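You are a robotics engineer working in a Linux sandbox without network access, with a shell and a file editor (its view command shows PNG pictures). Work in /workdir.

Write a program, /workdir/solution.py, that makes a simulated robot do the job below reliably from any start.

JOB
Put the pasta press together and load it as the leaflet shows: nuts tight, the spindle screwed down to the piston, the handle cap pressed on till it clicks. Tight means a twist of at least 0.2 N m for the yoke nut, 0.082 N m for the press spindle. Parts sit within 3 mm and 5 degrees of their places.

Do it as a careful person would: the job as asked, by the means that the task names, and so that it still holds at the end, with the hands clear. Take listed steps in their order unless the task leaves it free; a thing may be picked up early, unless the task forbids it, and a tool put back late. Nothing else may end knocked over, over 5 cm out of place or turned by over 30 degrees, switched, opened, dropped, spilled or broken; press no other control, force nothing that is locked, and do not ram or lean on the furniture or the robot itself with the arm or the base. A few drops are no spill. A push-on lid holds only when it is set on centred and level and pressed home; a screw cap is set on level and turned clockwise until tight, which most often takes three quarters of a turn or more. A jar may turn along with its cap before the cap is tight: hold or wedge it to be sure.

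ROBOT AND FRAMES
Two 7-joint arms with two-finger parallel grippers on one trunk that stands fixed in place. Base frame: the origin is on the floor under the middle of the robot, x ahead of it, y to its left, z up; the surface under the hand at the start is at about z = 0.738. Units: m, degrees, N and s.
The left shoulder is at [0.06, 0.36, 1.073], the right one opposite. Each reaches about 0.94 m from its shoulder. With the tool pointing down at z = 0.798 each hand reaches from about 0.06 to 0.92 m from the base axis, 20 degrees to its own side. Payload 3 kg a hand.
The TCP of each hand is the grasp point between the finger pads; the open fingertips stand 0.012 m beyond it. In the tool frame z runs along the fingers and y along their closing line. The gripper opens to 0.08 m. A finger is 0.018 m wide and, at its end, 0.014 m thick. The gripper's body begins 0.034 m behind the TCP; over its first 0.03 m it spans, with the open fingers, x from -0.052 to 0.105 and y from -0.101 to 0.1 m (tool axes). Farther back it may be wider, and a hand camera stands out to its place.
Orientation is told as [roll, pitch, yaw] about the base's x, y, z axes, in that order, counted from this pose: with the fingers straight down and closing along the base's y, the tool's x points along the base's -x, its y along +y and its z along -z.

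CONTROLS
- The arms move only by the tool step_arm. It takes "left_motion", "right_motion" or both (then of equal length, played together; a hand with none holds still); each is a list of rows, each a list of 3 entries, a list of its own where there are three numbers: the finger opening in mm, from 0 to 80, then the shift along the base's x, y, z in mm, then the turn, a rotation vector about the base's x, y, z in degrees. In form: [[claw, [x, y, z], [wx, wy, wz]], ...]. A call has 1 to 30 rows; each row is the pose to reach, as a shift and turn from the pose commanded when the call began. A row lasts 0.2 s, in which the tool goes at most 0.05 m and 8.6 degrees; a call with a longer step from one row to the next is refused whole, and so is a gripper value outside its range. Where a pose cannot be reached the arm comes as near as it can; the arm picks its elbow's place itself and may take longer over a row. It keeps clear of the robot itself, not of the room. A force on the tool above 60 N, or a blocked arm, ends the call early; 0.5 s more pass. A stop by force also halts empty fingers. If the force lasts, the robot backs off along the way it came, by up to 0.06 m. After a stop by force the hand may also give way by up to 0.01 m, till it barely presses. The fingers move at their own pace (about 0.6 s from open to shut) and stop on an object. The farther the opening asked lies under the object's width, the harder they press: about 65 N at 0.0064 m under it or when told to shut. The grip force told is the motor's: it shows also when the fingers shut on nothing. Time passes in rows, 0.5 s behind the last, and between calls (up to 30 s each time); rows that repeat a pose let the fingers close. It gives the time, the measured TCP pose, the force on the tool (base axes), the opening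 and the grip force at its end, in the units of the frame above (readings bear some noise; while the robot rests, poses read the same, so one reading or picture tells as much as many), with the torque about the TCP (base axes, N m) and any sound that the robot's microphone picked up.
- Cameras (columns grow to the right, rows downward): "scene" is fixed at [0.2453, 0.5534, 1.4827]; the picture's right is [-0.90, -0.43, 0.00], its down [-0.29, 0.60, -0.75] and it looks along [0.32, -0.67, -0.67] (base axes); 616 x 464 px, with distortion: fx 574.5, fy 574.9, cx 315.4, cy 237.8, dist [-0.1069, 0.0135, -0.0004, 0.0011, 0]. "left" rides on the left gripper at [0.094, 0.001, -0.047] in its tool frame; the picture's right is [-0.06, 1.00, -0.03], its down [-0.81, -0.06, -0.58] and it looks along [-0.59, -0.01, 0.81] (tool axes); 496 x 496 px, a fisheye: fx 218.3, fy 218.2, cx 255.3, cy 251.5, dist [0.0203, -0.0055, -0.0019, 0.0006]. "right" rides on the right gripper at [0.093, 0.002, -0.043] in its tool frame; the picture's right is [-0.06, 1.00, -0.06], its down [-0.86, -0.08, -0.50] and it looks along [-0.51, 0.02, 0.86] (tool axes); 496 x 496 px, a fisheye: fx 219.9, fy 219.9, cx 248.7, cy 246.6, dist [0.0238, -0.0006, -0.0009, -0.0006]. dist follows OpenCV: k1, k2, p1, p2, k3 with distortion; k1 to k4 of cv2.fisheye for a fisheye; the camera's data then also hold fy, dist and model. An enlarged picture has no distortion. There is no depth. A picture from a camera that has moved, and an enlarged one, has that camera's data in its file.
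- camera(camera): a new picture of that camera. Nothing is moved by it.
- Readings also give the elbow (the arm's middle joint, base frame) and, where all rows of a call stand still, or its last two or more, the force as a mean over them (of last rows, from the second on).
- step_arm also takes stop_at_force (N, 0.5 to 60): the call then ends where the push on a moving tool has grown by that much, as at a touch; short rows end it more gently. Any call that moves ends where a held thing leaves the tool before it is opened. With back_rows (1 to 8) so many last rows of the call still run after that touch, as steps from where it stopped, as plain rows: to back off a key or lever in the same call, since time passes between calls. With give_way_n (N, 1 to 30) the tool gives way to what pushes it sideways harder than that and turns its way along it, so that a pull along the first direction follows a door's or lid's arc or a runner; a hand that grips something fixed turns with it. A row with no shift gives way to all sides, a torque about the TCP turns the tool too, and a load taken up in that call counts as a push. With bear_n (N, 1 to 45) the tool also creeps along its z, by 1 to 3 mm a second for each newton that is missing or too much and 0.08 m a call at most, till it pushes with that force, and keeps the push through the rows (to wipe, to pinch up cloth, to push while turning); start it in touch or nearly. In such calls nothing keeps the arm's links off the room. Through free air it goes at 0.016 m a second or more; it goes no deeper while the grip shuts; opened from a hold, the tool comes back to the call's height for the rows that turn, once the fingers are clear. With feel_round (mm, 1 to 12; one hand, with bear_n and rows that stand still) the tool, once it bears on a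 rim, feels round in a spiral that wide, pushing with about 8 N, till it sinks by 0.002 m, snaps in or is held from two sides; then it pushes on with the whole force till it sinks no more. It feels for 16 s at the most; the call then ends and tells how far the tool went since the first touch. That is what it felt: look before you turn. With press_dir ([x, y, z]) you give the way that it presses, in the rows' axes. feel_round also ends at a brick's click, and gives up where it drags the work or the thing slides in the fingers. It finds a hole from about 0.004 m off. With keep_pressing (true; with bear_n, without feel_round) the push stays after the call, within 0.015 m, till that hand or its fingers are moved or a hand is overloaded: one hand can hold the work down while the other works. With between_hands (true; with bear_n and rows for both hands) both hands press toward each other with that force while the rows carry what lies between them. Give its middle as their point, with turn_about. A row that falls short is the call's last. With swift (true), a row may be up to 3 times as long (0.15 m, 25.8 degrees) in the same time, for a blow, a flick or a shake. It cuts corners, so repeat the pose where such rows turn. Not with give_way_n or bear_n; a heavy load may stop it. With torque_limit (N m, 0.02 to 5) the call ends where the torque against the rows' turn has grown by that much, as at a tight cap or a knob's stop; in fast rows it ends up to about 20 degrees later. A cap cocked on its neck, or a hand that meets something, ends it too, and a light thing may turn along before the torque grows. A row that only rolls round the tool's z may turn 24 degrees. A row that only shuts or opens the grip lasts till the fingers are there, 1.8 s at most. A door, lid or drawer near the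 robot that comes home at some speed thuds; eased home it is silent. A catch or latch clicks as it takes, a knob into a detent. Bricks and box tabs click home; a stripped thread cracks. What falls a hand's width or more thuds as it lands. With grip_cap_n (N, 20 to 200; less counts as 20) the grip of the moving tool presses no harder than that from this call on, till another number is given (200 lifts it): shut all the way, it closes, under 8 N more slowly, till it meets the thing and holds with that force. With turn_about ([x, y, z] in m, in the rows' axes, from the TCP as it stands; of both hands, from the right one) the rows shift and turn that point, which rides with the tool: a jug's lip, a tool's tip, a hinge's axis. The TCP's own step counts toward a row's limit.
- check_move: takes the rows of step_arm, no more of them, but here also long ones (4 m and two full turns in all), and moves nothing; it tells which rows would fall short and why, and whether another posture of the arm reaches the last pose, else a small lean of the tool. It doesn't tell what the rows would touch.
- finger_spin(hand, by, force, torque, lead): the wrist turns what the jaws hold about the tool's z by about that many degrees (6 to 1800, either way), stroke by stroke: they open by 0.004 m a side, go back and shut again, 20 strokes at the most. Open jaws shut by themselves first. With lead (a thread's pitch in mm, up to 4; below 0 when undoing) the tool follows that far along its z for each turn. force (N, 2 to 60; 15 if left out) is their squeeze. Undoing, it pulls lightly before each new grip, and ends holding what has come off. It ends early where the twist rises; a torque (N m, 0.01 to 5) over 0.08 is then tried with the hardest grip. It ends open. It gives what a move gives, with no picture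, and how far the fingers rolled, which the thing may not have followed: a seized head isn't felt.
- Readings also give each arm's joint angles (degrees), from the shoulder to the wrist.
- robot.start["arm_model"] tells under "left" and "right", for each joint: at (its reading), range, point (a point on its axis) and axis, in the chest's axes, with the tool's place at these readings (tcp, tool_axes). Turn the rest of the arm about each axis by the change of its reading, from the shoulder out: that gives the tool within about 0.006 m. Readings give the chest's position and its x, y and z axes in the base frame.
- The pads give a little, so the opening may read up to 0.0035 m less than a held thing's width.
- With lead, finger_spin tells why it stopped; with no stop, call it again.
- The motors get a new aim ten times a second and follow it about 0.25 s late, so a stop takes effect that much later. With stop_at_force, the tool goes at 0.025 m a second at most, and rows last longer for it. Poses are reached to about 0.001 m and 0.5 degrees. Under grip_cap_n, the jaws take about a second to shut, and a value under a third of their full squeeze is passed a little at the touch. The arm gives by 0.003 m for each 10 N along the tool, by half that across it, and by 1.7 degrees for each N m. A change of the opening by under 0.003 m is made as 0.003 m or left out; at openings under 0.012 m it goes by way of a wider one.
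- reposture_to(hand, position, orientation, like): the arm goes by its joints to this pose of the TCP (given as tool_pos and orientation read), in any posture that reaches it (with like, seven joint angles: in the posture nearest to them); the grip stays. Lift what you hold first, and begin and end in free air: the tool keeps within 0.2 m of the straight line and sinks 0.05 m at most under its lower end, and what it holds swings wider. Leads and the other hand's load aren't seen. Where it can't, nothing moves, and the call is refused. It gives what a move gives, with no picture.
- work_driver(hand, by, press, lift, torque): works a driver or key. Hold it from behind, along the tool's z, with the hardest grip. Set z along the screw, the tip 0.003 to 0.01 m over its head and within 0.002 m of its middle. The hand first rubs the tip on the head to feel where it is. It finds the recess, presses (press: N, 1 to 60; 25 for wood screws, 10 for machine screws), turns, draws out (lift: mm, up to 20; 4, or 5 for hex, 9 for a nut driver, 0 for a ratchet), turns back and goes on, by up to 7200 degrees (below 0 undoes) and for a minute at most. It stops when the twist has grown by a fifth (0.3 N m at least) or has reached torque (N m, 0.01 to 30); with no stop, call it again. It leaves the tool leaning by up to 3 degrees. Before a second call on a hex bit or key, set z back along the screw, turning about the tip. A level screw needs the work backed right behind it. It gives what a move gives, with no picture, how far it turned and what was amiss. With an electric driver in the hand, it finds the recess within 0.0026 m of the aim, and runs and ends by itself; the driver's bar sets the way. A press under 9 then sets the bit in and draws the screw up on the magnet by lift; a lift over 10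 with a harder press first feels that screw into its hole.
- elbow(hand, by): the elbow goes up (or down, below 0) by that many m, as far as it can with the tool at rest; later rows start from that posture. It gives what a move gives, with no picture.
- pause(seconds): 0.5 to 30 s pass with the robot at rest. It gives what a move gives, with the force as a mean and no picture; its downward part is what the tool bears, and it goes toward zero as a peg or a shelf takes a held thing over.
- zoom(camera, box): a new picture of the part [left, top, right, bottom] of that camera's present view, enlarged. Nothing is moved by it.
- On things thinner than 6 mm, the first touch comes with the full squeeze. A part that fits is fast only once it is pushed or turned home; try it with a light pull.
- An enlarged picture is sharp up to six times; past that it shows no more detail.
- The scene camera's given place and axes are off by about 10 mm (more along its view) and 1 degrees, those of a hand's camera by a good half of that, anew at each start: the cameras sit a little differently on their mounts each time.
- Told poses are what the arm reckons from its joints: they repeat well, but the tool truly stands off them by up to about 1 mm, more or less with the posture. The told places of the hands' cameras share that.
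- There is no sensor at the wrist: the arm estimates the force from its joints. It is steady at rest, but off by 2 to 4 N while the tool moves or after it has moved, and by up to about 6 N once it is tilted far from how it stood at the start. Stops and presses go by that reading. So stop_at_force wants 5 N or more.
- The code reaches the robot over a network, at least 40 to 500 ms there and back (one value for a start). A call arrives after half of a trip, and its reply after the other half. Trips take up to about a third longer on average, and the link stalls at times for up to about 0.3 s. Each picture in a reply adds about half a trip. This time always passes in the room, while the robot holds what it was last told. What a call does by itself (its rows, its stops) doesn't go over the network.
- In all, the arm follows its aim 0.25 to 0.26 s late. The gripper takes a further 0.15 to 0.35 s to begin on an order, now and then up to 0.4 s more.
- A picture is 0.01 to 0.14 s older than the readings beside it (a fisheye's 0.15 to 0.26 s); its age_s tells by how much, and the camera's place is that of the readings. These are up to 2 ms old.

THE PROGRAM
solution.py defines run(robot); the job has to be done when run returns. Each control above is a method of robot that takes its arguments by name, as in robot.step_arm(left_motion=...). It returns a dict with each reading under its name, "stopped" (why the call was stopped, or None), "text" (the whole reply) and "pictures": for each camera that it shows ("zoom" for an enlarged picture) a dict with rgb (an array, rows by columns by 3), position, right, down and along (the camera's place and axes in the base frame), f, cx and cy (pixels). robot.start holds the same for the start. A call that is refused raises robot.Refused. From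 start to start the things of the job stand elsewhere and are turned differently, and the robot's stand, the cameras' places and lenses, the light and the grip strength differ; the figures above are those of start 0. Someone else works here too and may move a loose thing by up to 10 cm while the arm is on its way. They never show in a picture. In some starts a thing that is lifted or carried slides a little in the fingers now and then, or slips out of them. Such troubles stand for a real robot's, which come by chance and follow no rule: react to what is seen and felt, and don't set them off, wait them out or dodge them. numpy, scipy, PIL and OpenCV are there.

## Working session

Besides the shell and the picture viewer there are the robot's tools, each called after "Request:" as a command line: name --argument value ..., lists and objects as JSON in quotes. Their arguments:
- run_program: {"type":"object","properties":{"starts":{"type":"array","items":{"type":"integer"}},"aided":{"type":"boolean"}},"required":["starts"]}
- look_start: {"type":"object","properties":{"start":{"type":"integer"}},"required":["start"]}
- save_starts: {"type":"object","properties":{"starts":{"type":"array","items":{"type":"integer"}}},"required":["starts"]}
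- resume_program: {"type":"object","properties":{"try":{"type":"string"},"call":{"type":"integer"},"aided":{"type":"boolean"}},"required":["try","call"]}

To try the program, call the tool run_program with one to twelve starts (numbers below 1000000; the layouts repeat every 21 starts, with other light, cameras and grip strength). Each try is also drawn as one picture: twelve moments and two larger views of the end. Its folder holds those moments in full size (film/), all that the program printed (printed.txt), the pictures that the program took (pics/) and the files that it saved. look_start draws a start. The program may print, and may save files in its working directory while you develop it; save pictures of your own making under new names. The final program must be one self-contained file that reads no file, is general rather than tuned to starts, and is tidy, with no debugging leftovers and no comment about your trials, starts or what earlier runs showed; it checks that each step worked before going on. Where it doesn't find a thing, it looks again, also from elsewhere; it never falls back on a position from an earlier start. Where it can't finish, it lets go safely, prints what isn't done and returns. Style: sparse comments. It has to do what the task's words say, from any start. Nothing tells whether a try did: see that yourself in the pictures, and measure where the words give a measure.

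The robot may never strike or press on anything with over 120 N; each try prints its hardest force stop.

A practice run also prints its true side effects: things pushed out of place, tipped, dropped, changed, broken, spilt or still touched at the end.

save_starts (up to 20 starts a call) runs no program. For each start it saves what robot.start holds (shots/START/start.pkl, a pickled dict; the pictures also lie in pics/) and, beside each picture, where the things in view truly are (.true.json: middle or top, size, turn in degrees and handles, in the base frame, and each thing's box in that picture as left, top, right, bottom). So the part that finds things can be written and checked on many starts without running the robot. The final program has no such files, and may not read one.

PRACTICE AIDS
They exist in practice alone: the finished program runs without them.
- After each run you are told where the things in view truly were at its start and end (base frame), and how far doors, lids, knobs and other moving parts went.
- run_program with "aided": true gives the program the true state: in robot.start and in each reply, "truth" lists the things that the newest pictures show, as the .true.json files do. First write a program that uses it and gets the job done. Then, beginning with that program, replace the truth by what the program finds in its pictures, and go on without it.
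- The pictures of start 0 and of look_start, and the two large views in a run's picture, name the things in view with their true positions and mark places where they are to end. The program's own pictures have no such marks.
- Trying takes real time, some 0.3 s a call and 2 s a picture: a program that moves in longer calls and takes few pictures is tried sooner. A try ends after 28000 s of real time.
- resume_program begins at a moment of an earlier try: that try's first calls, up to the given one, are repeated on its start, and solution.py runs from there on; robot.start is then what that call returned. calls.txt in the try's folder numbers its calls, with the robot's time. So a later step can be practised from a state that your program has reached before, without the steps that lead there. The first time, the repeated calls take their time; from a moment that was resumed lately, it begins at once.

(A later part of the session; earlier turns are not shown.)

```bash
cd /workdir && cat src/d_find.py src/e_body.py
```

```text
# ---------------------------------------------------------------- finding things

def spots(radius, z):
    return ring(radius, z)[::max(1, int(radius / 4)), :3]


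ON_BOARD = ('pillar', 'spindle')
ONE_WAY_UP = ('die', 'barrel', 'nut', 'spindle', 'cap')
UPTURNED = ('yoke', 'nut', 'cap')
Look = namedtuple('Look', 'outline spots tint fit')
LOOKS = {
    'stand': Look([frame(159, 79, DECK, step=2), ring(25.2, DECK)], None, None, 0.4),
    'board': Look([frame(170, 60, BOARD, step=2)], None, None, 0.4),
    'die': Look([ring(23.5, 15.5)], spots(20.5, 16), (0.45, -0.45, -0.62), 0.5),
    'barrel': Look([ring(25, 100), ring(21, 100)], spots(25.5, 60), (0.16, -0.38, -0.5), 0.35),
    'dough': Look([ring(18.5, 68)], spots(9, 70), (0.23, -0.8, -0.3), 0.4),
    'piston': Look([ring(20, 37)], spots(10, 38), (0, 0, 0.17), 0.4),
    'pillar': Look([ring(9, 132), ring(5, 132)], np.vstack([spots(9.5, 50), spots(9.5, 100)]), (0, 0, -0.3), 0.33),
    'yoke': Look([frame(155.4, 35.4, 15.7, step=2)], frame(80, 24, 16, step=30)[:, :3], (0.8, 0, -0.75), 0.5),
    'nut': Look([ring(14.7, 16)], spots(10.5, 16), (0, 0.05, -1.05), 0.48),
    'spindle': Look([ring(13.8, 98)], spots(14.3, 89), (0, 0, -0.32), 0.24),
    'handle': Look([frame(48, 16, 8, -55, 2), frame(48, 16, 8, 55, 2)],
                   np.vstack([line((k * 38, 0, 16.3), (k * 74, 0, 16.3))[:, :3] for k in (-1, 1)]), (0.28, -0.3, -0.43), 0.38),
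    'cap': Look([ring(11, 15)], spots(3, 20), (0, 0.05, -1.0), 0.48),
}


def edge_field(views, grid, z, others=()):
    """The edge direction (as a doubled angle) on which the views agree at each cell of a level."""
    points = grid.points(z).astype(np.float32)
    field, seen = np.zeros((2, *grid.shape), np.float32), np.full(grid.shape, 0.7, np.float32)
    for view in views:
        level = blur(np.log(view.sample(view.rgb, view.project(points)).astype(np.float32) + 20), 0.8)
        gx, gy = (cv2.Sobel(level, cv2.CV_32F, 1 - k, k, scale=0.3) for k in (1, 0))
        xx, yy, xy = (np.einsum('ijk,ijk->ij', a, b) / 3 for a, b in ((gx, gx), (gy, gy), (gx, gy)))
        sparse = points[2::4, 2::4]
        sight = view.pos - sparse
        detail = view.sees(sparse) * np.clip(0.16 * sight[..., 2] / np.linalg.norm(sight, axis=-1) ** 3, 0, 1)
        for other in others:
            near = (detail > 0) & (np.linalg.norm(sparse - other.middle, axis=-1) < 1.3 * other.reach)
            detail[near] *= ~other.hides(view.pos, sparse[near])
        weight = cv2.resize(detail.astype(np.float32), grid.shape[::-1])
        field += np.stack([xx - yy, 2 * xy]) * (weight / (xx + yy + 0.006))
        seen += weight
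    return field / seen


def candidates(kind, scale, foot, field, grid, count, slant=0):
    """The places where the kind's level outline fits the edge field best."""
    edges, angles = np.vstack(LOOKS[kind].outline), range(0, 180, 3) if SHAPES[kind].long else [0]
    if slant:
        edges = np.hstack(Thing(kind, 1, np.zeros(3)).tipped(np.zeros(3), 0, slant).edges_from(1e4 * UP))
        edges, angles = edges[np.abs(edges[:, 5]) < 0.5], range(0, 360 if kind in ONE_WAY_UP else 180, 4)
    half = int(np.linalg.norm(edges[:, :2], axis=1).max() * scale / grid.step) + 4
    best, yaws = np.full(grid.shape, -1.0), np.zeros(grid.shape)
    for yaw in angles:
        cells = np.rint(edges[:, :3] @ yawed(yaw).T * scale / grid.step).astype(int) + half
        doubled = 2 * (np.arctan2(edges[:, 4], edges[:, 3]) + np.radians(yaw + 90))
        score = 0
        for layer, part in zip(field, (np.cos(doubled), np.sin(doubled))):
            stamp = np.zeros((2 * half + 1,) * 2, np.float32)
            np.add.at(stamp, (cells[:, 0], cells[:, 1]), part / len(edges))
            score = score + cv2.filter2D(layer, -1, blur(stamp, 1.1 if slant else 0.6), borderType=cv2.BORDER_CONSTANT)
        yaws[score > best] = yaw
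        best = np.maximum(best, score)
    peaks = np.argwhere((best == ndimage.maximum_filter(best, int(16 * MM / grid.step))) & (best > 0.01))
    found = []
    for i, j in sorted(peaks, key=lambda p: -best[p[0], p[1]])[:count]:
        found.append(Thing(kind, scale, np.zeros(3)).tipped(grid.place((i, j), foot), yaws[i, j], slant))
        found[-1].score = best[i, j]
    return found


def tint_of(thing, views, table, others=()):
    """Log red, blue and brightness of a thing against those of the table round it."""
    flank = [s.middle + (s.half + 0.3) * (-0.8, y, z) for s in thing.shape.solids for y in (-0.6, 0.6) for z in (-0.5, 0.5)]
    upright = thing.moved(thing.middle - np.linalg.norm(thing.middle - thing.pos) * UP, yawed(thing.yaw))
    thing, points = (thing, thing.world(flank)) if thing.lying else (upright, upright.world(LOOKS[thing.kind].spots))
    around = Grid(thing.pos - 0.1, thing.pos + 0.1, 0.01).points(table).reshape(-1, 3)
    tints = []
    for view in views:
        shown, bare = view.sees(points, past_fingers=False), view.sees(around)
        for other in (thing, *others):
            shown &= ~other.hides(view.pos, points)
        if shown.any() and bare.sum() > 20:
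            own, ground = (np.log(view.sample(view.rgb, view.project(p)[None])[0] + 8.0)
                           @ np.array([[1, 0, 1 / 3], [-1, -1, 1 / 3], [0, 1, 1 / 3]]) for p in (points[shown], around[bare]))
            ground = ground[ground[:, 2] + ground[:, 1] >= np.median(ground[:, 2] + ground[:, 1])]
            tints.append(own - np.median(ground, axis=0))
    return np.median(np.vstack(tints), axis=0) if tints else np.zeros(3)


def best_views(thing, views, others=(), count=8):
    showing = [v for v in views if v.sees(thing.middle) and not any(o.hides(v.pos, thing.middle) for o in others)]
    return sorted(showing, key=lambda v: np.linalg.norm(v.pos - thing.middle) / v.focal[0])[:count]


def level_ways(thing):
    """The ways in which a thing can move on a level surface so that it shows."""
    return SLIDE + [swing(UP, thing.reach / thing.scale)] * bool(thing.shape.long or thing.lying)


def likeness(thing, views, table, others):
    """About 1 for a fitted thing with the outline and the colour of its kind."""
    look = LOOKS[thing.kind]
    colourful = np.hypot(*look.tint[:2])
    spread = (0.07 + 0.2 * look.tint[0], 0.08 + 0.5 * colourful, 0.35)
    return thing.score / look.fit * np.exp(-0.15 * (((tint_of(thing, views, table, others) - look.tint) / spread) ** 2).sum())


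def spot_stand(views, table):
    """Roughly where the largest red patch is."""
    grid = Grid((0.45, -0.5), (0.85, 0.6), 4 * MM)
    points = grid.points(table + 0.07)
    votes, seen = 0, 0.3
    for view in views:
        rgb = view.sample(view.rgb, view.project(points)).astype(np.float32) + 5
        shown = view.sees(points, past_fingers=False)
        redness = np.log(rgb[..., 0] / rgb[..., 1])
        votes, seen = votes + shown * (redness > np.median(redness) + 0.45), seen + shown
    score = ndimage.uniform_filter(votes / seen, (22, 40))
    return grid.place(np.unravel_index(score.argmax(), score.shape), table)


def find_stand(views, near, table):
    grid = Grid(near - 0.25, near + 0.25, 2 * MM)
    field = edge_field(views, grid, table + 0.97 * DECK * MM)
    stand = max((candidates('stand', size * MM, table, field, grid, 1)[0] for size in np.arange(0.88, 1.07, 0.03)),
                key=lambda thing: thing.score)
    return fit(stand, best_views(stand, views, count=12), level_ways(stand) + [GROW], 3)


def around(stand):
    return Grid(stand.pos - [0.38, 0.52, 0], stand.pos + [0.3, 0.52, 0], 1.5 * MM)


def find_board(views, near, table, known):
    grid, scale = Grid(near - 0.15, near + 0.15, 1.5 * MM), known[0].scale
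    boards = candidates('board', scale, table, edge_field(views, grid, table + BOARD * scale, known), grid, 8)
    return max(boards, key=lambda board: board.score - 3 * apart(board.pos, near))


def find_parts(kinds, views, grid, table, known):
    """As many parts of the listed kinds as the views show, apart from the known things."""
    scale, fields, scored = known[0].scale, {}, []
    for kind, foot in itertools.product(sorted(set(kinds)), (0, BOARD)):
        if foot and kind not in ON_BOARD:
            continue
        height = foot + LOOKS[kind].outline[0][0, 2]
        level = round(height / 4)
        if level not in fields:
            fields[level] = edge_field(views, grid, table + height * scale, known[:1])
        for thing in candidates(kind, scale, table + foot * scale, fields[level], grid, 12):
            showing = best_views(thing, views, known)
            thing = fit(thing, showing, level_ways(thing), 3, known)
            if len(showing) > 1:
                scored.append((likeness(thing, showing, table, known), thing))
    wanted, found = list(kinds), []
    for score, thing in sorted(scored, key=lambda pair: -pair[0]):
        taken = any(o.distance(thing.pos + 9 * MM * UP, beneath=False) < 5 * MM for o in known + found if o.kind != 'board')
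        if score > 0.5 and thing.kind in wanted and not taken:
            wanted.remove(thing.kind)
            thing.score = score
            found.append(thing)
    return found


def rated(thing, views, bench, reach, free=False):
    """The thing fitted, with its likeness as score; free lets it lie aslant on something."""
    ways = level_ways(thing) + [swing(thing.axes[:, 1], thing.reach / thing.scale, reach / 3), shift(UP, reach / 4)] * free
    thing = fit(thing, views, ways, reach, bench.things)
    thing.score = likeness(thing, views, bench.table, bench.things) * (len(views) > 1)
    return thing


def new_sights(part, views, earlier, grid, bench):
    """Things like the part that the earlier views do not show, each with the spot on which it rests."""
    scale, found = part.scale, []
    for base, foot in ((None, 0), (bench.board, BOARD), (bench.stand, DECK)):
        level = grid.points(bench.table + (foot + 6) * scale)
        free = bench.room(level, beneath=False, enough=5 * MM) > 4.5 * MM
        if base:
            free &= base.distance(level) < part.reach
        for slant in {0, 0 if part.shape.long else SLANTS.get(part.kind, 90)} if free.any() else ():
            height = bench.table + (foot + (part.shape.radius if slant else LOOKS[part.kind].outline[0][0, 2])) * scale
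            now, before = (edge_field(v, grid, height, [bench.stand]) for v in (views, earlier))
            old = ndimage.maximum_filter((now * before).sum(axis=0) / ((now ** 2).sum(axis=0) + 0.01), 3)
            for thing in candidates(part.kind, scale, bench.table + foot * scale, now * free * (old < 0.4), grid, 6, slant):
                spot = at_height(thing.middle, bench.table + foot * scale)
                if not base or base.distance(spot) < 0.3 * part.reach:
                    seen = rated(thing, best_views(thing, views, [bench.stand]), bench, 5)
                    log('  fallen?', part.kind, foot, slant, thing.middle * 1e3, thing.yaw, thing.score, seen.score)  # dev
                    found.append((seen.score * thing.score, seen, spot))
    chosen = []
    for _, thing, spot in sorted(found, key=first, reverse=True):
        if thing.score > 0.25 and all(np.linalg.norm(spot - other) > 10 * MM for _, other in chosen):
            chosen.append((thing, spot))
    return chosen[:3]


def resting_pose(thing, spot, views, bench):
    """How the thing rests on a spot, by close views of it."""
    poses = [(0, 0)] + [(0, 180)] * (thing.kind in UPTURNED)
    poses += [(yaw, SLANTS.get(thing.kind, 90)) for yaw in range(0, 360, 30) if not thing.shape.long]
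    raised = bool(spot[2] > bench.table + MM)
    fits = [rated(thing.tipped(spot, thing.yaw + yaw, slant), views, bench, 9, bool(slant) and (raised or thing.kind == 'yoke'))
            for yaw, slant in poses]
    log('  poses', [(*p, round(float(f.score), 2)) for p, f in sorted(zip(poses, fits), key=lambda q: -q[1].score)[:4]])  # dev
    return max(fits, key=lambda seen: seen.score)


def square_of(spindle, views):
    """The spindle, turned as its square drive shows."""
    turned = [spindle.moved(spindle.pos, spindle.axes @ yawed(yaw)) for yaw in range(0, 90, 5)]
    return max((fit(thing, views, [swing(thing.axes[:, 2], 8, 1)], 1) for thing in turned), key=lambda thing: thing.score)


def relief(views, grid, table):
    """Per cell the height at which the views agree on its pattern, else -1."""
    greys = [blur(np.log(v.rgb.mean(axis=2, dtype=np.float32) + 20), 1.0) for v in views]
    best, heights = np.full(grid.shape, 0.35), np.full(grid.shape, -1.0)
    for height in np.arange(0, 0.27, 5 * MM):
        points = grid.points(table + height)
        total = power = count = 0
        for view, grey in zip(views, greys):
            level = view.sample(grey, view.project(points))
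            slope = np.stack([cv2.Sobel(level, cv2.CV_32F, 1 - k, k, scale=0.3) for k in (0, 1)])
            shown = cv2.resize(view.sees(points[::4, ::4]).astype(np.float32), grid.shape[::-1]) > 0.9
            slope *= shown / np.sqrt((slope ** 2).sum(axis=0) + 0.006)
            total, power, count = total + slope, power + (slope ** 2).sum(axis=0), count + shown
        score = blur((total ** 2).sum(axis=0) - power, 1.2) / (
            blur(power * np.maximum(count - 1, 0), 1.2) + 0.1 * count * (count - 1) + 4)
        heights[score > best] = height
        best = np.maximum(best, score)
    for low in (0.1, 0.05):
        patches, _ = ndimage.label(heights > low)
        heights[(patches > 0) & (np.bincount(patches.ravel())[patches] < 40)] = -1
    return heights


# ---------------------------------------------------------------- reach and clearance

class Bench:
    """The table and all that is on it."""

    def __init__(self, table, stand, board, parts):
        self.table, self.stand, self.board, self.parts = table, stand, board, parts
        self.grid = Grid((0.28, stand.pos[1] - 0.65), (1.12, stand.pos[1] + 0.65), 4 * MM)
        self.clutter = self.bare = None
        self.snags = []

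    @property
    def things(self):
        return [self.stand, self.board, *self.parts]

    def without(self, *gone, added=()):
        bench = copy.copy(self)
        bench.parts = [p for p in self.parts if p not in gone] + list(added)
        return bench

    def leaflet(self, floor, heights):
        """Heights of the plane that leans behind the stand, of which the pictures show only a band."""
        x, y = np.moveaxis(floor[..., :2] - self.stand.pos[:2], -1, 0)
        band = (heights > 20 * MM) & (x > 0.12) & (np.abs(y) < 0.4)
        if band.sum() < 50:
            return np.full(heights.shape, -1.0)
        terms = np.column_stack([np.ones(band.sum()), y[band], heights[band]])
        plane = np.array([np.median(x[band] - 0.5 * heights[band]), -np.tan(np.radians(self.stand.yaw - 90)), 0.5])
        for soft in (10 * MM, 3 * MM):
            plane = least_squares(lambda p: terms @ p - x[band], plane, loss='cauchy', f_scale=soft).x
        left, right = np.percentile(y[band][np.abs(terms @ plane - x[band]) < 5 * MM], (99.5, 0.5))
        return np.where((y < left + 0.02) & (y > right - 0.02), (x - plane[0] - plane[1] * y) / max(plane[2], 0.1), -1)

    def map_clutter(self, heights):
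        """Notes the bare table, and the distance from whatever is no part of the press."""
        floor = self.grid.points(self.table)
        leaflet = self.leaflet(floor, heights)
        gap = np.min([thing.distance(floor) for thing in self.things], axis=0)
        shaded = (gap < 40 * MM) | (np.linalg.norm(floor - self.stand.pos, axis=-1) < 0.27)
        heights[(shaded & (heights < 45 * MM)) | (gap < 16 * MM) | (self.stand.distance(floor) < 40 * MM)] = 0
        bare = ndimage.binary_fill_holes(ndimage.binary_closing(heights == 0, iterations=12))
        self.bare = ndimage.binary_erosion(bare, iterations=8)
        heights = np.where(leaflet > -0.12, leaflet + 6 * MM, heights)
        heights[heights < 12 * MM] = -1
        self.clutter = ndimage.distance_transform_edt(np.minimum(heights, 0.29)[..., None] < np.arange(0, 0.4, 6 * MM),
                                                      sampling=(4 * MM, 4 * MM, 6 * MM)).astype(np.float32)

    def room(self, points, radii=0.0, beneath=True, enough=50 * MM):
        """How much room balls have."""
        level = np.clip(np.rint((points[..., 2] - self.table) / (6 * MM)).astype(int), 0, self.clutter.shape[2] - 1)
        radii = np.broadcast_to(radii, level.shape)
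        room = np.minimum(self.clutter[(*self.grid.cell(points), level)] + 4 * MM - radii, enough)
        for thing in self.things:
            offset = points - thing.middle
            near = np.einsum('...k,...k', offset, offset) < (1.1 * thing.reach + radii + room) ** 2
            if near.any():
                room[near] = np.minimum(room[near], thing.distance(points[near], beneath) - radii[near])
        return room


def balls(start, end, count, radius):
    return np.column_stack([np.linspace(start, end, count), np.full(count, radius)]) * MM


ARM_SPAN = 0.7135
FINGER = np.array([(x, y, 8.5, 4.5) for x in (-5.5, 5.5) for y in (3.5, 10.5)]
                  + [(0, 7, 2, 9), (0, 7, -8, 9), (0, 14, -22, 13)]) * MM
PALM = np.vstack([balls((x, -91, -46), (x, 91, -46), 14, 14) for x in (-7, 7)]
                 + [balls((-41, y, -58), (-41, y, -82), 3, 14) for y in (-8, 8)]
                 + [balls((x, 45, -125), (x, 67, -122), 2, 24) for x in (-13, 13)]
                 + [balls((0, -80, -66), (0, 80, -66), 10, 26), balls((0, -77, -88), (0, 77, -88), 9, 30),
                    balls((30, 0, -103), (85, 0, -76), 7, 10), balls((0, 0, -128), (0, 0, -248), 6, 46)])
WRIST = np.vstack([balls((0, -9, 0), (0, 85, 0), 6, 54), balls((30, 0, 0), (58, 0, 0), 2, 54)])
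FOREARM = np.vstack([balls((-40, 88, 0), (-140, 70, 0), 5, 44), balls((-175, 35, 0), (-215, 5, 0), 2, 62),
                     balls((-260, 0, 0), (-340, 0, 0), 3, 64)])


def hand_balls(arm, opening):
    """Balls that fill the hand, those of the fingers first."""
    finger = FINGER + (0, opening / 2, 0, 0)
    camera = arm.bracket[0] / MM - 14 * arm.bracket[1][:, 2]
    return np.vstack([finger, finger * (1, -1, 1, 1), PALM, balls(camera - (0, 9, 0), camera + (0, 9, 0), 2, 24)])


def placed(ball_rows, origins, axes):
    return origins[..., None, :] + ball_rows[:, :3] @ np.swapaxes(axes, -1, -2)


def dot(a, b):
    return (a * b).sum(axis=-1, keepdims=True)


def arm_frames(arm, pos, axes):
    """The wrist's middle and the axes of wrist and forearm, elbow up, for stacks of tool poses."""
    pointing = axes[..., 2]
    flange = pos - 0.207 * pointing
    forearm = (flange - arm.shoulder) * [1, 1, 0]
    radial = unit(forearm - pointing * dot(forearm, pointing))
    for _ in range(4):
        outward = unit(forearm - pointing * dot(forearm, pointing) + radial * np.maximum(0.35 - dot(forearm, radial), 0))
        wrist = flange - 0.088 * outward
        line_out = wrist - arm.shoulder
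        span = np.linalg.norm(line_out, axis=-1, keepdims=True)
        bend = np.arccos(np.clip((span ** 2 + 0.3928 ** 2 - 0.3266 ** 2) / (2 * 0.3928 * span), -1, 1)) + 0.21
        forearm = unit(line_out) * np.cos(bend) - unit(np.cross(line_out, np.cross(UP, line_out))) * np.sin(bend)
    hinge = np.cross(outward, pointing)
    return wrist, *(np.stack([x, -arm.sign * hinge, np.cross(x, hinge)], axis=-1) for x in (outward, forearm))


def stretch(arm, pos, axes):
    return np.linalg.norm(arm_frames(arm, pos, axes)[0] - arm.shoulder, axis=-1)


def within_reach(arm, pos, axes):
    """The position drawn in toward the shoulder as far as the arm's length asks."""
    inward = unit(at_height(arm.shoulder - pos, 0))
    for _ in range(4):
        pos = pos + inward * max(0.0, stretch(arm, pos, axes) - ARM_SPAN - 1.5 * MM)
    return pos


def wrist_angles(arm, pos, axes, frames=None):
    """How far the last joint is from the middle of its range, and about how far the forearm is twisted."""
    wrist, wrist_axes, forearm_axes = frames or arm_frames(arm, pos, axes)
    back = np.einsum('ni,nij->nj', -axes[:, :, 0], wrist_axes)
    normal = unit(np.cross(UP, wrist - arm.shoulder))
    aside, under = (dot(axes[:, :, 2], way)[:, 0] for way in (normal, np.cross(normal, forearm_axes[:, :, 0])))
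    return (np.abs(wrap(45 - np.degrees(np.arctan2(back[:, 1], back[:, 0])))),
            np.degrees(np.arctan2(np.maximum(np.abs(aside) - 0.1, 0), np.maximum(under, 0) + 0.01)))


def underside(arm, axes):
    """How far the hand's lowest point, but for the fingers, lies under the TCP."""
    hand = hand_balls(arm, 0)[2 * len(FINGER):]
    return (hand[:, 3] - axes[..., 2, :] @ hand[:, :3].T).max(axis=-1)


def body_room(bench, arm, pos, axes, opening, sway=0.0):
    """The room of each ball of hand, wrist and swaying forearm, for stacks of tool poses."""
    wrist, wrist_axes, forearm_axes = arm_frames(arm, pos, axes)
    bodies = ((hand_balls(arm, opening), pos, axes), (WRIST, wrist, wrist_axes), (FOREARM + (0, 0, 0, sway), wrist, forearm_axes))
    return bench.room(np.concatenate([placed(*body) for body in bodies], axis=1),
                      np.concatenate([body[0][:, 3] for body in bodies]))


def pose_costs(bench, arm, pos, axes, opening, rise):
    """How awkward each pose is, with the way up from it; infinite where it cannot be used."""
    wrist, wrist_axes, forearm_axes = arm_frames(arm, pos, axes)
    span = np.maximum(np.linalg.norm(wrist - arm.shoulder, axis=1), stretch(arm, pos + rise * UP, axes))
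    roll, twisted = wrist_angles(arm, pos, axes, (wrist, wrist_axes, forearm_axes))
    flex = dot(wrist_axes[:, :, 0], forearm_axes[:, :, 0])[:, 0]
    costs = (50 * np.maximum(span - 0.67, 0) + np.maximum(roll - 110, 0) / 12 + roll / 300
             + 8 * np.maximum(0.3 - flex, 0) + np.maximum(twisted - 35, 0) / 10)
    for spot, closing in bench.snags:
        costs += 8 * (np.linalg.norm(pos - spot, axis=1) < 15 * MM) * (axes[:, :, 1] @ closing) ** 8
    usable = ((span < ARM_SPAN) & (np.linalg.norm((wrist - arm.shoulder)[:, :2], axis=1) > 0.24) & (roll < 142) & (flex > -0.3)
              & (twisted < 78) & (np.minimum(pos[:, 2] - underside(arm, axes), wrist[:, 2] - 0.13) > bench.table + 3.5 * MM))
    costs[~usable] = np.inf
    if usable.any():
        room = body_room(bench, arm, pos[usable], axes[usable], opening) / MM
        fingers, rest = (part.min(axis=1) for part in np.hsplit(room, [2 * len(FINGER)]))
        costs[usable] += np.where((fingers > 1) & (rest > 4), 12 / np.maximum(fingers + 2, 1) + 80 / np.maximum(rest, 1), np.inf)
    return costs
```

```bash
cd /workdir && cat src/f_plan.py
```

```text
# ---------------------------------------------------------------- planning

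# Per kind: the width between the jaws, and how far over the foot the fingertips end.
GRIPS = {'die': (48, 7), 'barrel': (50, 76), 'dough': (38, 50), 'piston': (41, 23.5), 'pillar': (18, 112),
         'yoke': (36, 3), 'nut': (30, 4), 'spindle': (28, 81), 'handle': (24, 3), 'cap': (22, 4)}
# Per kind that can lie on its side: how far from the foot it is gripped then, and at what lean it drops upright.
SIDE_GRIPS = {'die': (8, 35), 'barrel': (84, 0), 'dough': (54, 0), 'piston': (23, 18), 'pillar': (104, 0),
              'nut': (8, 35), 'spindle': (89, 0), 'cap': (8, 25)}
# In the leaflet's order: what the part goes on to, where along the stand, the foot's height on entering, when let go
# and when home, and how much higher it may be let go.
Step = namedtuple('Step', 'kind guide x entry down home slack', defaults=[2.5])
STEPS = [Step('die', 'stand', 0, DECK, 74, 74),
         Step('barrel', 'stand', 0, 92, DECK, DECK),
         Step('dough', 'barrel', 0, 180, 135, 90, 10),
         Step('piston', 'barrel', 0, 180, 160.5, 160, 14),
         Step('pillar', 'rods', -ROD_X, ROD_TOP, 92, DECK, 30),
         Step('pillar', 'rods', ROD_X, ROD_TOP, 92, DECK, 30),
         Step('yoke', 'rods', 0, ROD_TOP, 212, 212),
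         Step('nut', 'rods', -ROD_X, ROD_TOP, 238, 230.5),
         Step('nut', 'rods', ROD_X, ROD_TOP, 238, 230.5),
         Step('spindle', 'yoke', 0, 238, 224, 198.5),
         Step('handle', 'spindle', 0, 322, 296.5, 296.5),
         Step('cap', 'handle', 0, 322, 314, 312.5)]
SCREWED = ('nut', 'spindle')
AWKWARD, REGRIP = 25, 35
Route = namedtuple('Route', 'cost hold taken put')
NO_ROUTE = Route(np.inf, None, None, None)


def symmetric_axes(thing, step):
    """The thing's axes, turned by the angles that make no difference."""
    return turn(np.outer(np.arange(0, 360, 360 if thing.lying else 180 if thing.shape.long else step), UP)) @ thing.axes


class Hold:
    """A way to hold a part: the tool tilted about its closing line, at a site along the part."""

    def __init__(self, arm, kind, scale, tilt=0, site=0):
        self.arm, self.kind, self.tilt, self.site = arm, kind, tilt, site
        width, tips = GRIPS[kind]
        self.width = (16 if kind == 'handle' and site else width) * scale
        self.opening = self.width + 16 * MM
        lean = np.radians(abs(tilt))
        self.point = np.array([site * scale, 0, tips * scale + (12 * np.cos(lean) + 9 * np.sin(lean)) * MM])
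        self.axes = turn([0, tilt, 0]) @ FINGERS_DOWN
        if tips < 10 or kind == 'spindle':
            self.point[:2] -= 7 * MM * self.axes[:2, 2]
        self.cost = abs(tilt) / 3 + bool(tilt) + (site / 25) ** 2

    def pose(self, foot, part_axes):
        return foot + part_axes @ self.point, part_axes @ self.axes

    def costs(self, bench, foot, choices, rise):
        return pose_costs(bench, self.arm, *self.pose(foot, choices), self.opening, rise)

    def easiest(self, bench, thing, rise=40 * MM, step=5):
        """The least cost of holding the thing where it is, and its axes that go with that."""
        choices = symmetric_axes(thing, step)
        costs = self.costs(bench, thing.pos, choices, rise)
        return costs.min(), choices[costs.argmin()]


class SideHold(Hold):
    """A way to hold a part that lies on its side: the tool tilted from its top end, the camera either way."""

    def __init__(self, arm, kind, scale, tilt, yaw):
        super().__init__(arm, kind, scale)
        self.axes = turn([0, -tilt, 0]) @ yawed(yaw) @ FINGERS_DOWN
        tips = np.abs(self.axes[0]) @ (9, 0, 12) * MM
        self.point = np.array([min(0, self.width / 2 - tips - 2.5 * MM), 0, SIDE_GRIPS[kind][0] * scale])
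        if kind != 'pillar':
            self.point -= 4 * MM * self.axes[:, 2]
        self.cost = abs(tilt - 55) / 10


@functools.cache
def side_holds(arms, kind, scale):
    return [SideHold(arm, kind, scale, tilt, yaw) for arm in arms for tilt in range(34, 91, 7) for yaw in (0, 180)]


@functools.cache
def holds(arms, kind, scale, tilts=range(-40, 41, 5)):
    """The ways to hold a part that keep the hand off the table, the plainest first."""
    sites = {'yoke': (0, 45, -45), 'handle': (0, 45, -45, 68, -68)}
    ways = [Hold(arm, kind, scale, tilt, site) for arm in arms for tilt in tilts for site in sites.get(kind, [0])]
    return sorted((h for h in ways if h.point[2] - underside(h.arm, h.axes) > 3.5 * MM), key=lambda h: h.cost)


@functools.cache
def upturned_holds(arms, kind, scale):
    ways = [copy.copy(hold) for hold in holds(arms, kind, scale)]
    for hold in ways:
        hold.point, hold.axes = at_height(hold.point, SHAPES[kind].height * scale - hold.point[2]), turn([180, 0, 0]) @ hold.axes
    return ways


def seated(stand, step, height):
    return Thing(step.kind, stand.scale, stand.world([step.x, 0, height]), stand.axes)


def hover(step):
    """The height from which the camera sees past the held part to what it goes on to."""
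    return step.entry + (30 if step.kind == 'yoke' else 12)


def mounting(bench, step):
    """A function that tells what it costs to mount a part with a given hold, and with which axes."""
    goal = seated(bench.stand, step, step.down)
    rise = (hover(step) - step.down) * goal.scale
    goals = [(0, goal)]
    if step.kind == 'handle':
        square = next(part for part in bench.parts if part.kind == 'spindle')
        goals = [(extra, goal.moved(goal.pos, yawed(extra) @ square.axes)) for extra in (0, 90)]

    @functools.cache
    def cost(hold):
        if hold.site or (hold.tilt and step.kind in SCREWED):
            return np.inf, None
        if step.kind not in SCREWED:
            ways = [(extra, *hold.easiest(bench, there, rise)) for extra, there in goals]
            return min(((extra + least, axes) for extra, least, axes in ways), key=first)
        choices = symmetric_axes(goal, 10)
        costs = hold.costs(bench, goal.pos, choices, rise)
        swept = np.max([np.roll(costs, k) for k in range(-6, 7)], axis=0)
        return swept.min(), choices[swept.argmin()]
    return cost


def way_out(bench, part):
    """The shortest level shift that frees a part from under the stand, or None."""
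    rim = part.rim
    if bench.stand.distance(rim).min() > 3 * MM or bench.stand.local(part.middle)[2] > DECK:
        return np.zeros(3)
    ways = turn(np.outer(part.yaw + np.arange(0, 360, 30), UP))[:, :, 0]
    least = min(3 * MM, bench.room(rim, beneath=False).min() - 0.5 * MM)
    for length in np.arange(5, 160, 5) * MM:
        ways = [w for w in ways if bench.room(rim + w * length, beneath=False).min() > least]
        for way in ways:
            if bench.stand.distance(rim + way * length).min() > 6 * MM:
                return way * length
    return None


def route(bench, ways, part, use=None, step=5):
    """The cheapest way to pick a part up and, without letting go, to use it."""
    best = NO_ROUTE
    for hold in ways if way_out(bench, part) is not None else ():
        if hold.cost < best.cost:
            cost, taken = hold.easiest(bench, part, step=step)
            if hold.cost + cost < best.cost:
                more, put = use(hold) if use else (0, None)
                best = min(best, Route(hold.cost + cost + more, hold, taken, put), key=first)
    return best


def free_spots(bench, part):
    """Places on the bare table where the part could stand for a while, the handiest first."""
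    middle = at_height((0.52, bench.stand.pos[1] / 2), bench.table)
    spots = Grid(middle - (0.14, 0.36, 0), middle + (0.16, 0.36, 0), 0.02).points(bench.table).reshape(-1, 3)
    ranked = []
    for yaw in range(0, 360 if part.lying else 180 if part.shape.long else 1, 30):
        model = part.tipped(np.zeros(3), yaw, part.slant)
        rim = spots[:, None] + model.rim[::2]
        room = bench.room(rim, enough=0.11).min(axis=1) * bench.bare[bench.grid.cell(rim)].all(axis=1)
        ranked += [(0.2 * apart(s, middle) - r, model.moved(s + model.pos)) for s, r in zip(spots, room) if r > 20 * MM]
    chosen = []
    for _, there in sorted(ranked, key=first):
        if all(apart(there.middle, c.middle) > 0.05 or abs(wrap(there.yaw - c.yaw)) > 40 for c in chosen):
            chosen.append(there)
            yield there


def picks_of(bench, ways, part):
    return sorted((way for hold in ways if (way := route(bench, [hold], part)).cost < np.inf), key=first)


def relay(bench, picks, spots, onward):
    """The cheapest route to one of the spots, with what it costs to go on from there, and that spot."""
    best = (np.inf, NO_ROUTE, None)
    for rank, there in enumerate(itertools.islice(spots, 40) if picks else ()):
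        if picks[0].cost + rank / 2 + 8 >= best[0]:
            break
        more = onward(there) + rank / 2
        for pick in picks:
            if pick.cost + more < best[0]:
                cost, put = pick.hold.easiest(bench, there)
                best = min(best, (pick.cost + cost + more, pick._replace(cost=pick.cost + cost + more, put=put), there), key=first)
    return best[1:]


def plan_righting(bench, arms, part, picks):
    """A route that stands a lying part up on a free spot, or first lays it down the right way round for that."""
    spots = [part.tipped(spot.pos, 0, SIDE_GRIPS[part.kind][1])
             for spot in itertools.islice(free_spots(bench, part.moved(part.pos, np.eye(3))), 12)]
    plan = relay(bench, picks, spots, lambda there: 0)
    if plan[0].cost < 45 or not spots:
        return plan
    stand_up = functools.cache(lambda hold: (min(hold.easiest(bench, spot, step=15)[0] for spot in spots), None))
    ways = side_holds(arms, part.kind, part.scale)
    detour = relay(bench, picks, free_spots(bench, part), lambda there: 20 + route(bench, ways, there, stand_up).cost)
    return min(plan, detour, key=lambda choice: choice[0].cost)


# A push on a part: at which site along it, in which direction against its axis, and how far.
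Push = namedtuple('Push', 'site angle length')
Stroke = namedtuple('Stroke', 'cost start way axes')
LEANS = [np.zeros(3)] + [yawed(k) @ (angle, 0, 0) for angle in (4, 9, 16, 25) for k in range(0, 360, 45)]


def pushes_on(part):
    if not part.shape.long:
        return [Push(0, angle, length * MM) for length in (34, 14) for angle in range(0, 360, 20)]
    return ([Push(0, angle, length * MM) for length in (34, 14) for angle in range(0, 360, 90)]
            + [Push(site, angle, 22 * MM) for site in (62, -62) for angle in (90, 270)])


def pushed(part, push, share=1.0):
    """Where a push leaves the part; pushed off its middle, it swings about its other end."""
    way = yawed(part.yaw + push.angle) @ (push.length * share, 0, 0)
    if not push.site:
        return part.moved(part.pos + way)
    pivot = part.world([-push.site, 0, 0])
    spin = yawed(heading(part.pos + way / 2 - pivot) - heading(part.pos - pivot))
    return part.moved(pivot + spin @ (part.pos - pivot), spin @ part.axes)


def first_touch(part, push, shaft, table):
    """Where the foot of a pillar with this axis is when it meets the part."""
    ahead, radius = yawed(part.yaw + push.angle)[:, 0], 9 * part.scale
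    across = part.shape.long and push.angle % 180
    extent = (8 if part.kind == 'handle' and push.site else GRIPS[part.kind][0] / 2) if across else part.shape.radius
    extent += max(0.0, shaft @ ahead / shaft[2]) * part.shape.solids[0].half[2] * 2
    foot = part.world([push.site, 0, 0]) - ahead * (extent * part.scale + radius)
    return at_height(foot, table + 3.5 * MM + radius * np.hypot(*shaft[:2]))


def plan_stroke(bench, hold, part, push):
    """How a held pillar can make a push."""
    ahead = yawed(part.yaw + push.angle)[:, 0]
    way = ahead * push.length
    best = Stroke(30, None, way, None)
    room = bench.room(np.array([pushed(part, push, share).rim for share in (0, 0.3, 0.6, 0.9, 1.1)]), beneath=False).min(axis=1)
    clear = room[1:].min() >= min(5 * MM, room[0] - 0.2 * MM) and bench.bare[bench.grid.cell(part.pos + way)]
    for lean in LEANS if clear else ():
        lean = yawed(heading(ahead)) @ lean
        shaft = turn(lean) @ UP
        overhang = max(0.0, shaft @ ahead) * part.shape.height / part.shape.radius
        cost = np.linalg.norm(lean) / 3 + 20 * overhang + 0.02 / max(room[-1], 5 * MM)
        if cost + 3 >= best.cost or (overhang > 0.1 and part.shape.height > 30):
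            continue
        start = first_touch(part, push, shaft, bench.table)
        feet = np.array([start - 5 * MM * ahead, start + way, start + way / 2])
        tight = bench.room(feet[:, None] + np.arange(0, 0.2, 0.008)[:, None] * shaft, 9 * part.scale, beneath=False).min() / MM
        choices = turn(lean) @ turn(np.outer(np.arange(0, 360, 15), UP))
        costs = np.full(len(choices), cost + 10 / tight if tight > 2 else np.inf)
        for foot in (feet[0], feet[1], feet[0] + 0.09 * shaft):
            left = costs < best.cost
            if left.any():
                costs[left] += hold.costs(bench, foot, choices[left], 0) / 3
        for k in np.flatnonzero(costs < best.cost):
            pos, axes = hold.pose(start, choices[k])
            costs[k] += 6 * bench.stand.hides(pos + axes @ hold.arm.bracket[0], part.rim).mean()
        best = min(best, Stroke(costs.min(), start, way, choices[costs.argmin()]), key=first)
    return best if best.start is not None else best._replace(cost=np.inf)


def can_grip(bench, arms, part):
    choices = symmetric_axes(part, 15)
    for arm in arms:
        ways = holds((arm,), part.kind, part.scale, (0, 10, -10, 20, -20, 32, -32))
        pos, axes = (np.concatenate(stack) for stack in zip(*(hold.pose(part.pos, choices) for hold in ways)))
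        costs = pose_costs(bench, arm, pos, axes, ways[0].opening, 40 * MM) + np.repeat([h.cost for h in ways], len(choices))
        if costs.min() < AWKWARD - 3:
            return way_out(bench, part) is not None
    return False


def plan_raking(bench, arms, part, rakes, budget):
    """Holds of a pillar and pushes that bring a part to where it can be gripped; rakes tells what each hold costs."""
    order = itertools.count()
    queue, reached = [], set()

    def note(plans, here, push):
        sideways = abs(bench.stand.local(pushed(here, push).pos)[0])
        guess = min(plans.values(), key=first)[0] + 0.7 * max(0, 160 - sideways)
        heapq.heappush(queue, (guess, next(order), plans, here, push))

    for push in pushes_on(part):
        note({hold: (cost, []) for hold, cost in rakes.items()}, part, push)
    while queue and budget:
        plans, here, push = heapq.heappop(queue)[2:]
        there = pushed(here, push)
        cell = (*np.rint((there.pos - part.pos)[:2] / (13 * MM)), round(there.yaw / 9))
        if cell in reached:
            continue
        budget -= 1
        least, cheapest = min(plans.values(), key=first)
        onward = {}
        for hold, plan in plans.items():
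            cost, strokes = min(plan, (least + REGRIP, cheapest), key=first)
            onward[hold] = (cost + 8 + plan_stroke(bench, hold, here, push).cost, strokes + [(hold, push)])
        least, cheapest = min(onward.values(), key=first)
        if least < np.inf:
            if can_grip(bench, arms, there):
                return cheapest
            reached.add(cell)
            for push in pushes_on(there):
                note(onward, there, push)
    return None


def raking_works(bench, arms, part, plan):
    for hold, push in plan:
        if plan_stroke(bench, hold, part, push).cost == np.inf:
            return False
        part = pushed(part, push)
    return can_grip(bench, arms, part)


def hindrances(bench, arms, part, plan, movable):
    """Those of the movable parts that have to go before a part can be raked out and gripped."""
    gone = list(movable)
    for other in sorted(movable, key=lambda o: -apart(o.pos, part.pos)):
        rest = [o for o in gone if o is not other]
        if raking_works(bench.without(*rest), arms, part, plan):
            gone = rest
    return gone
```

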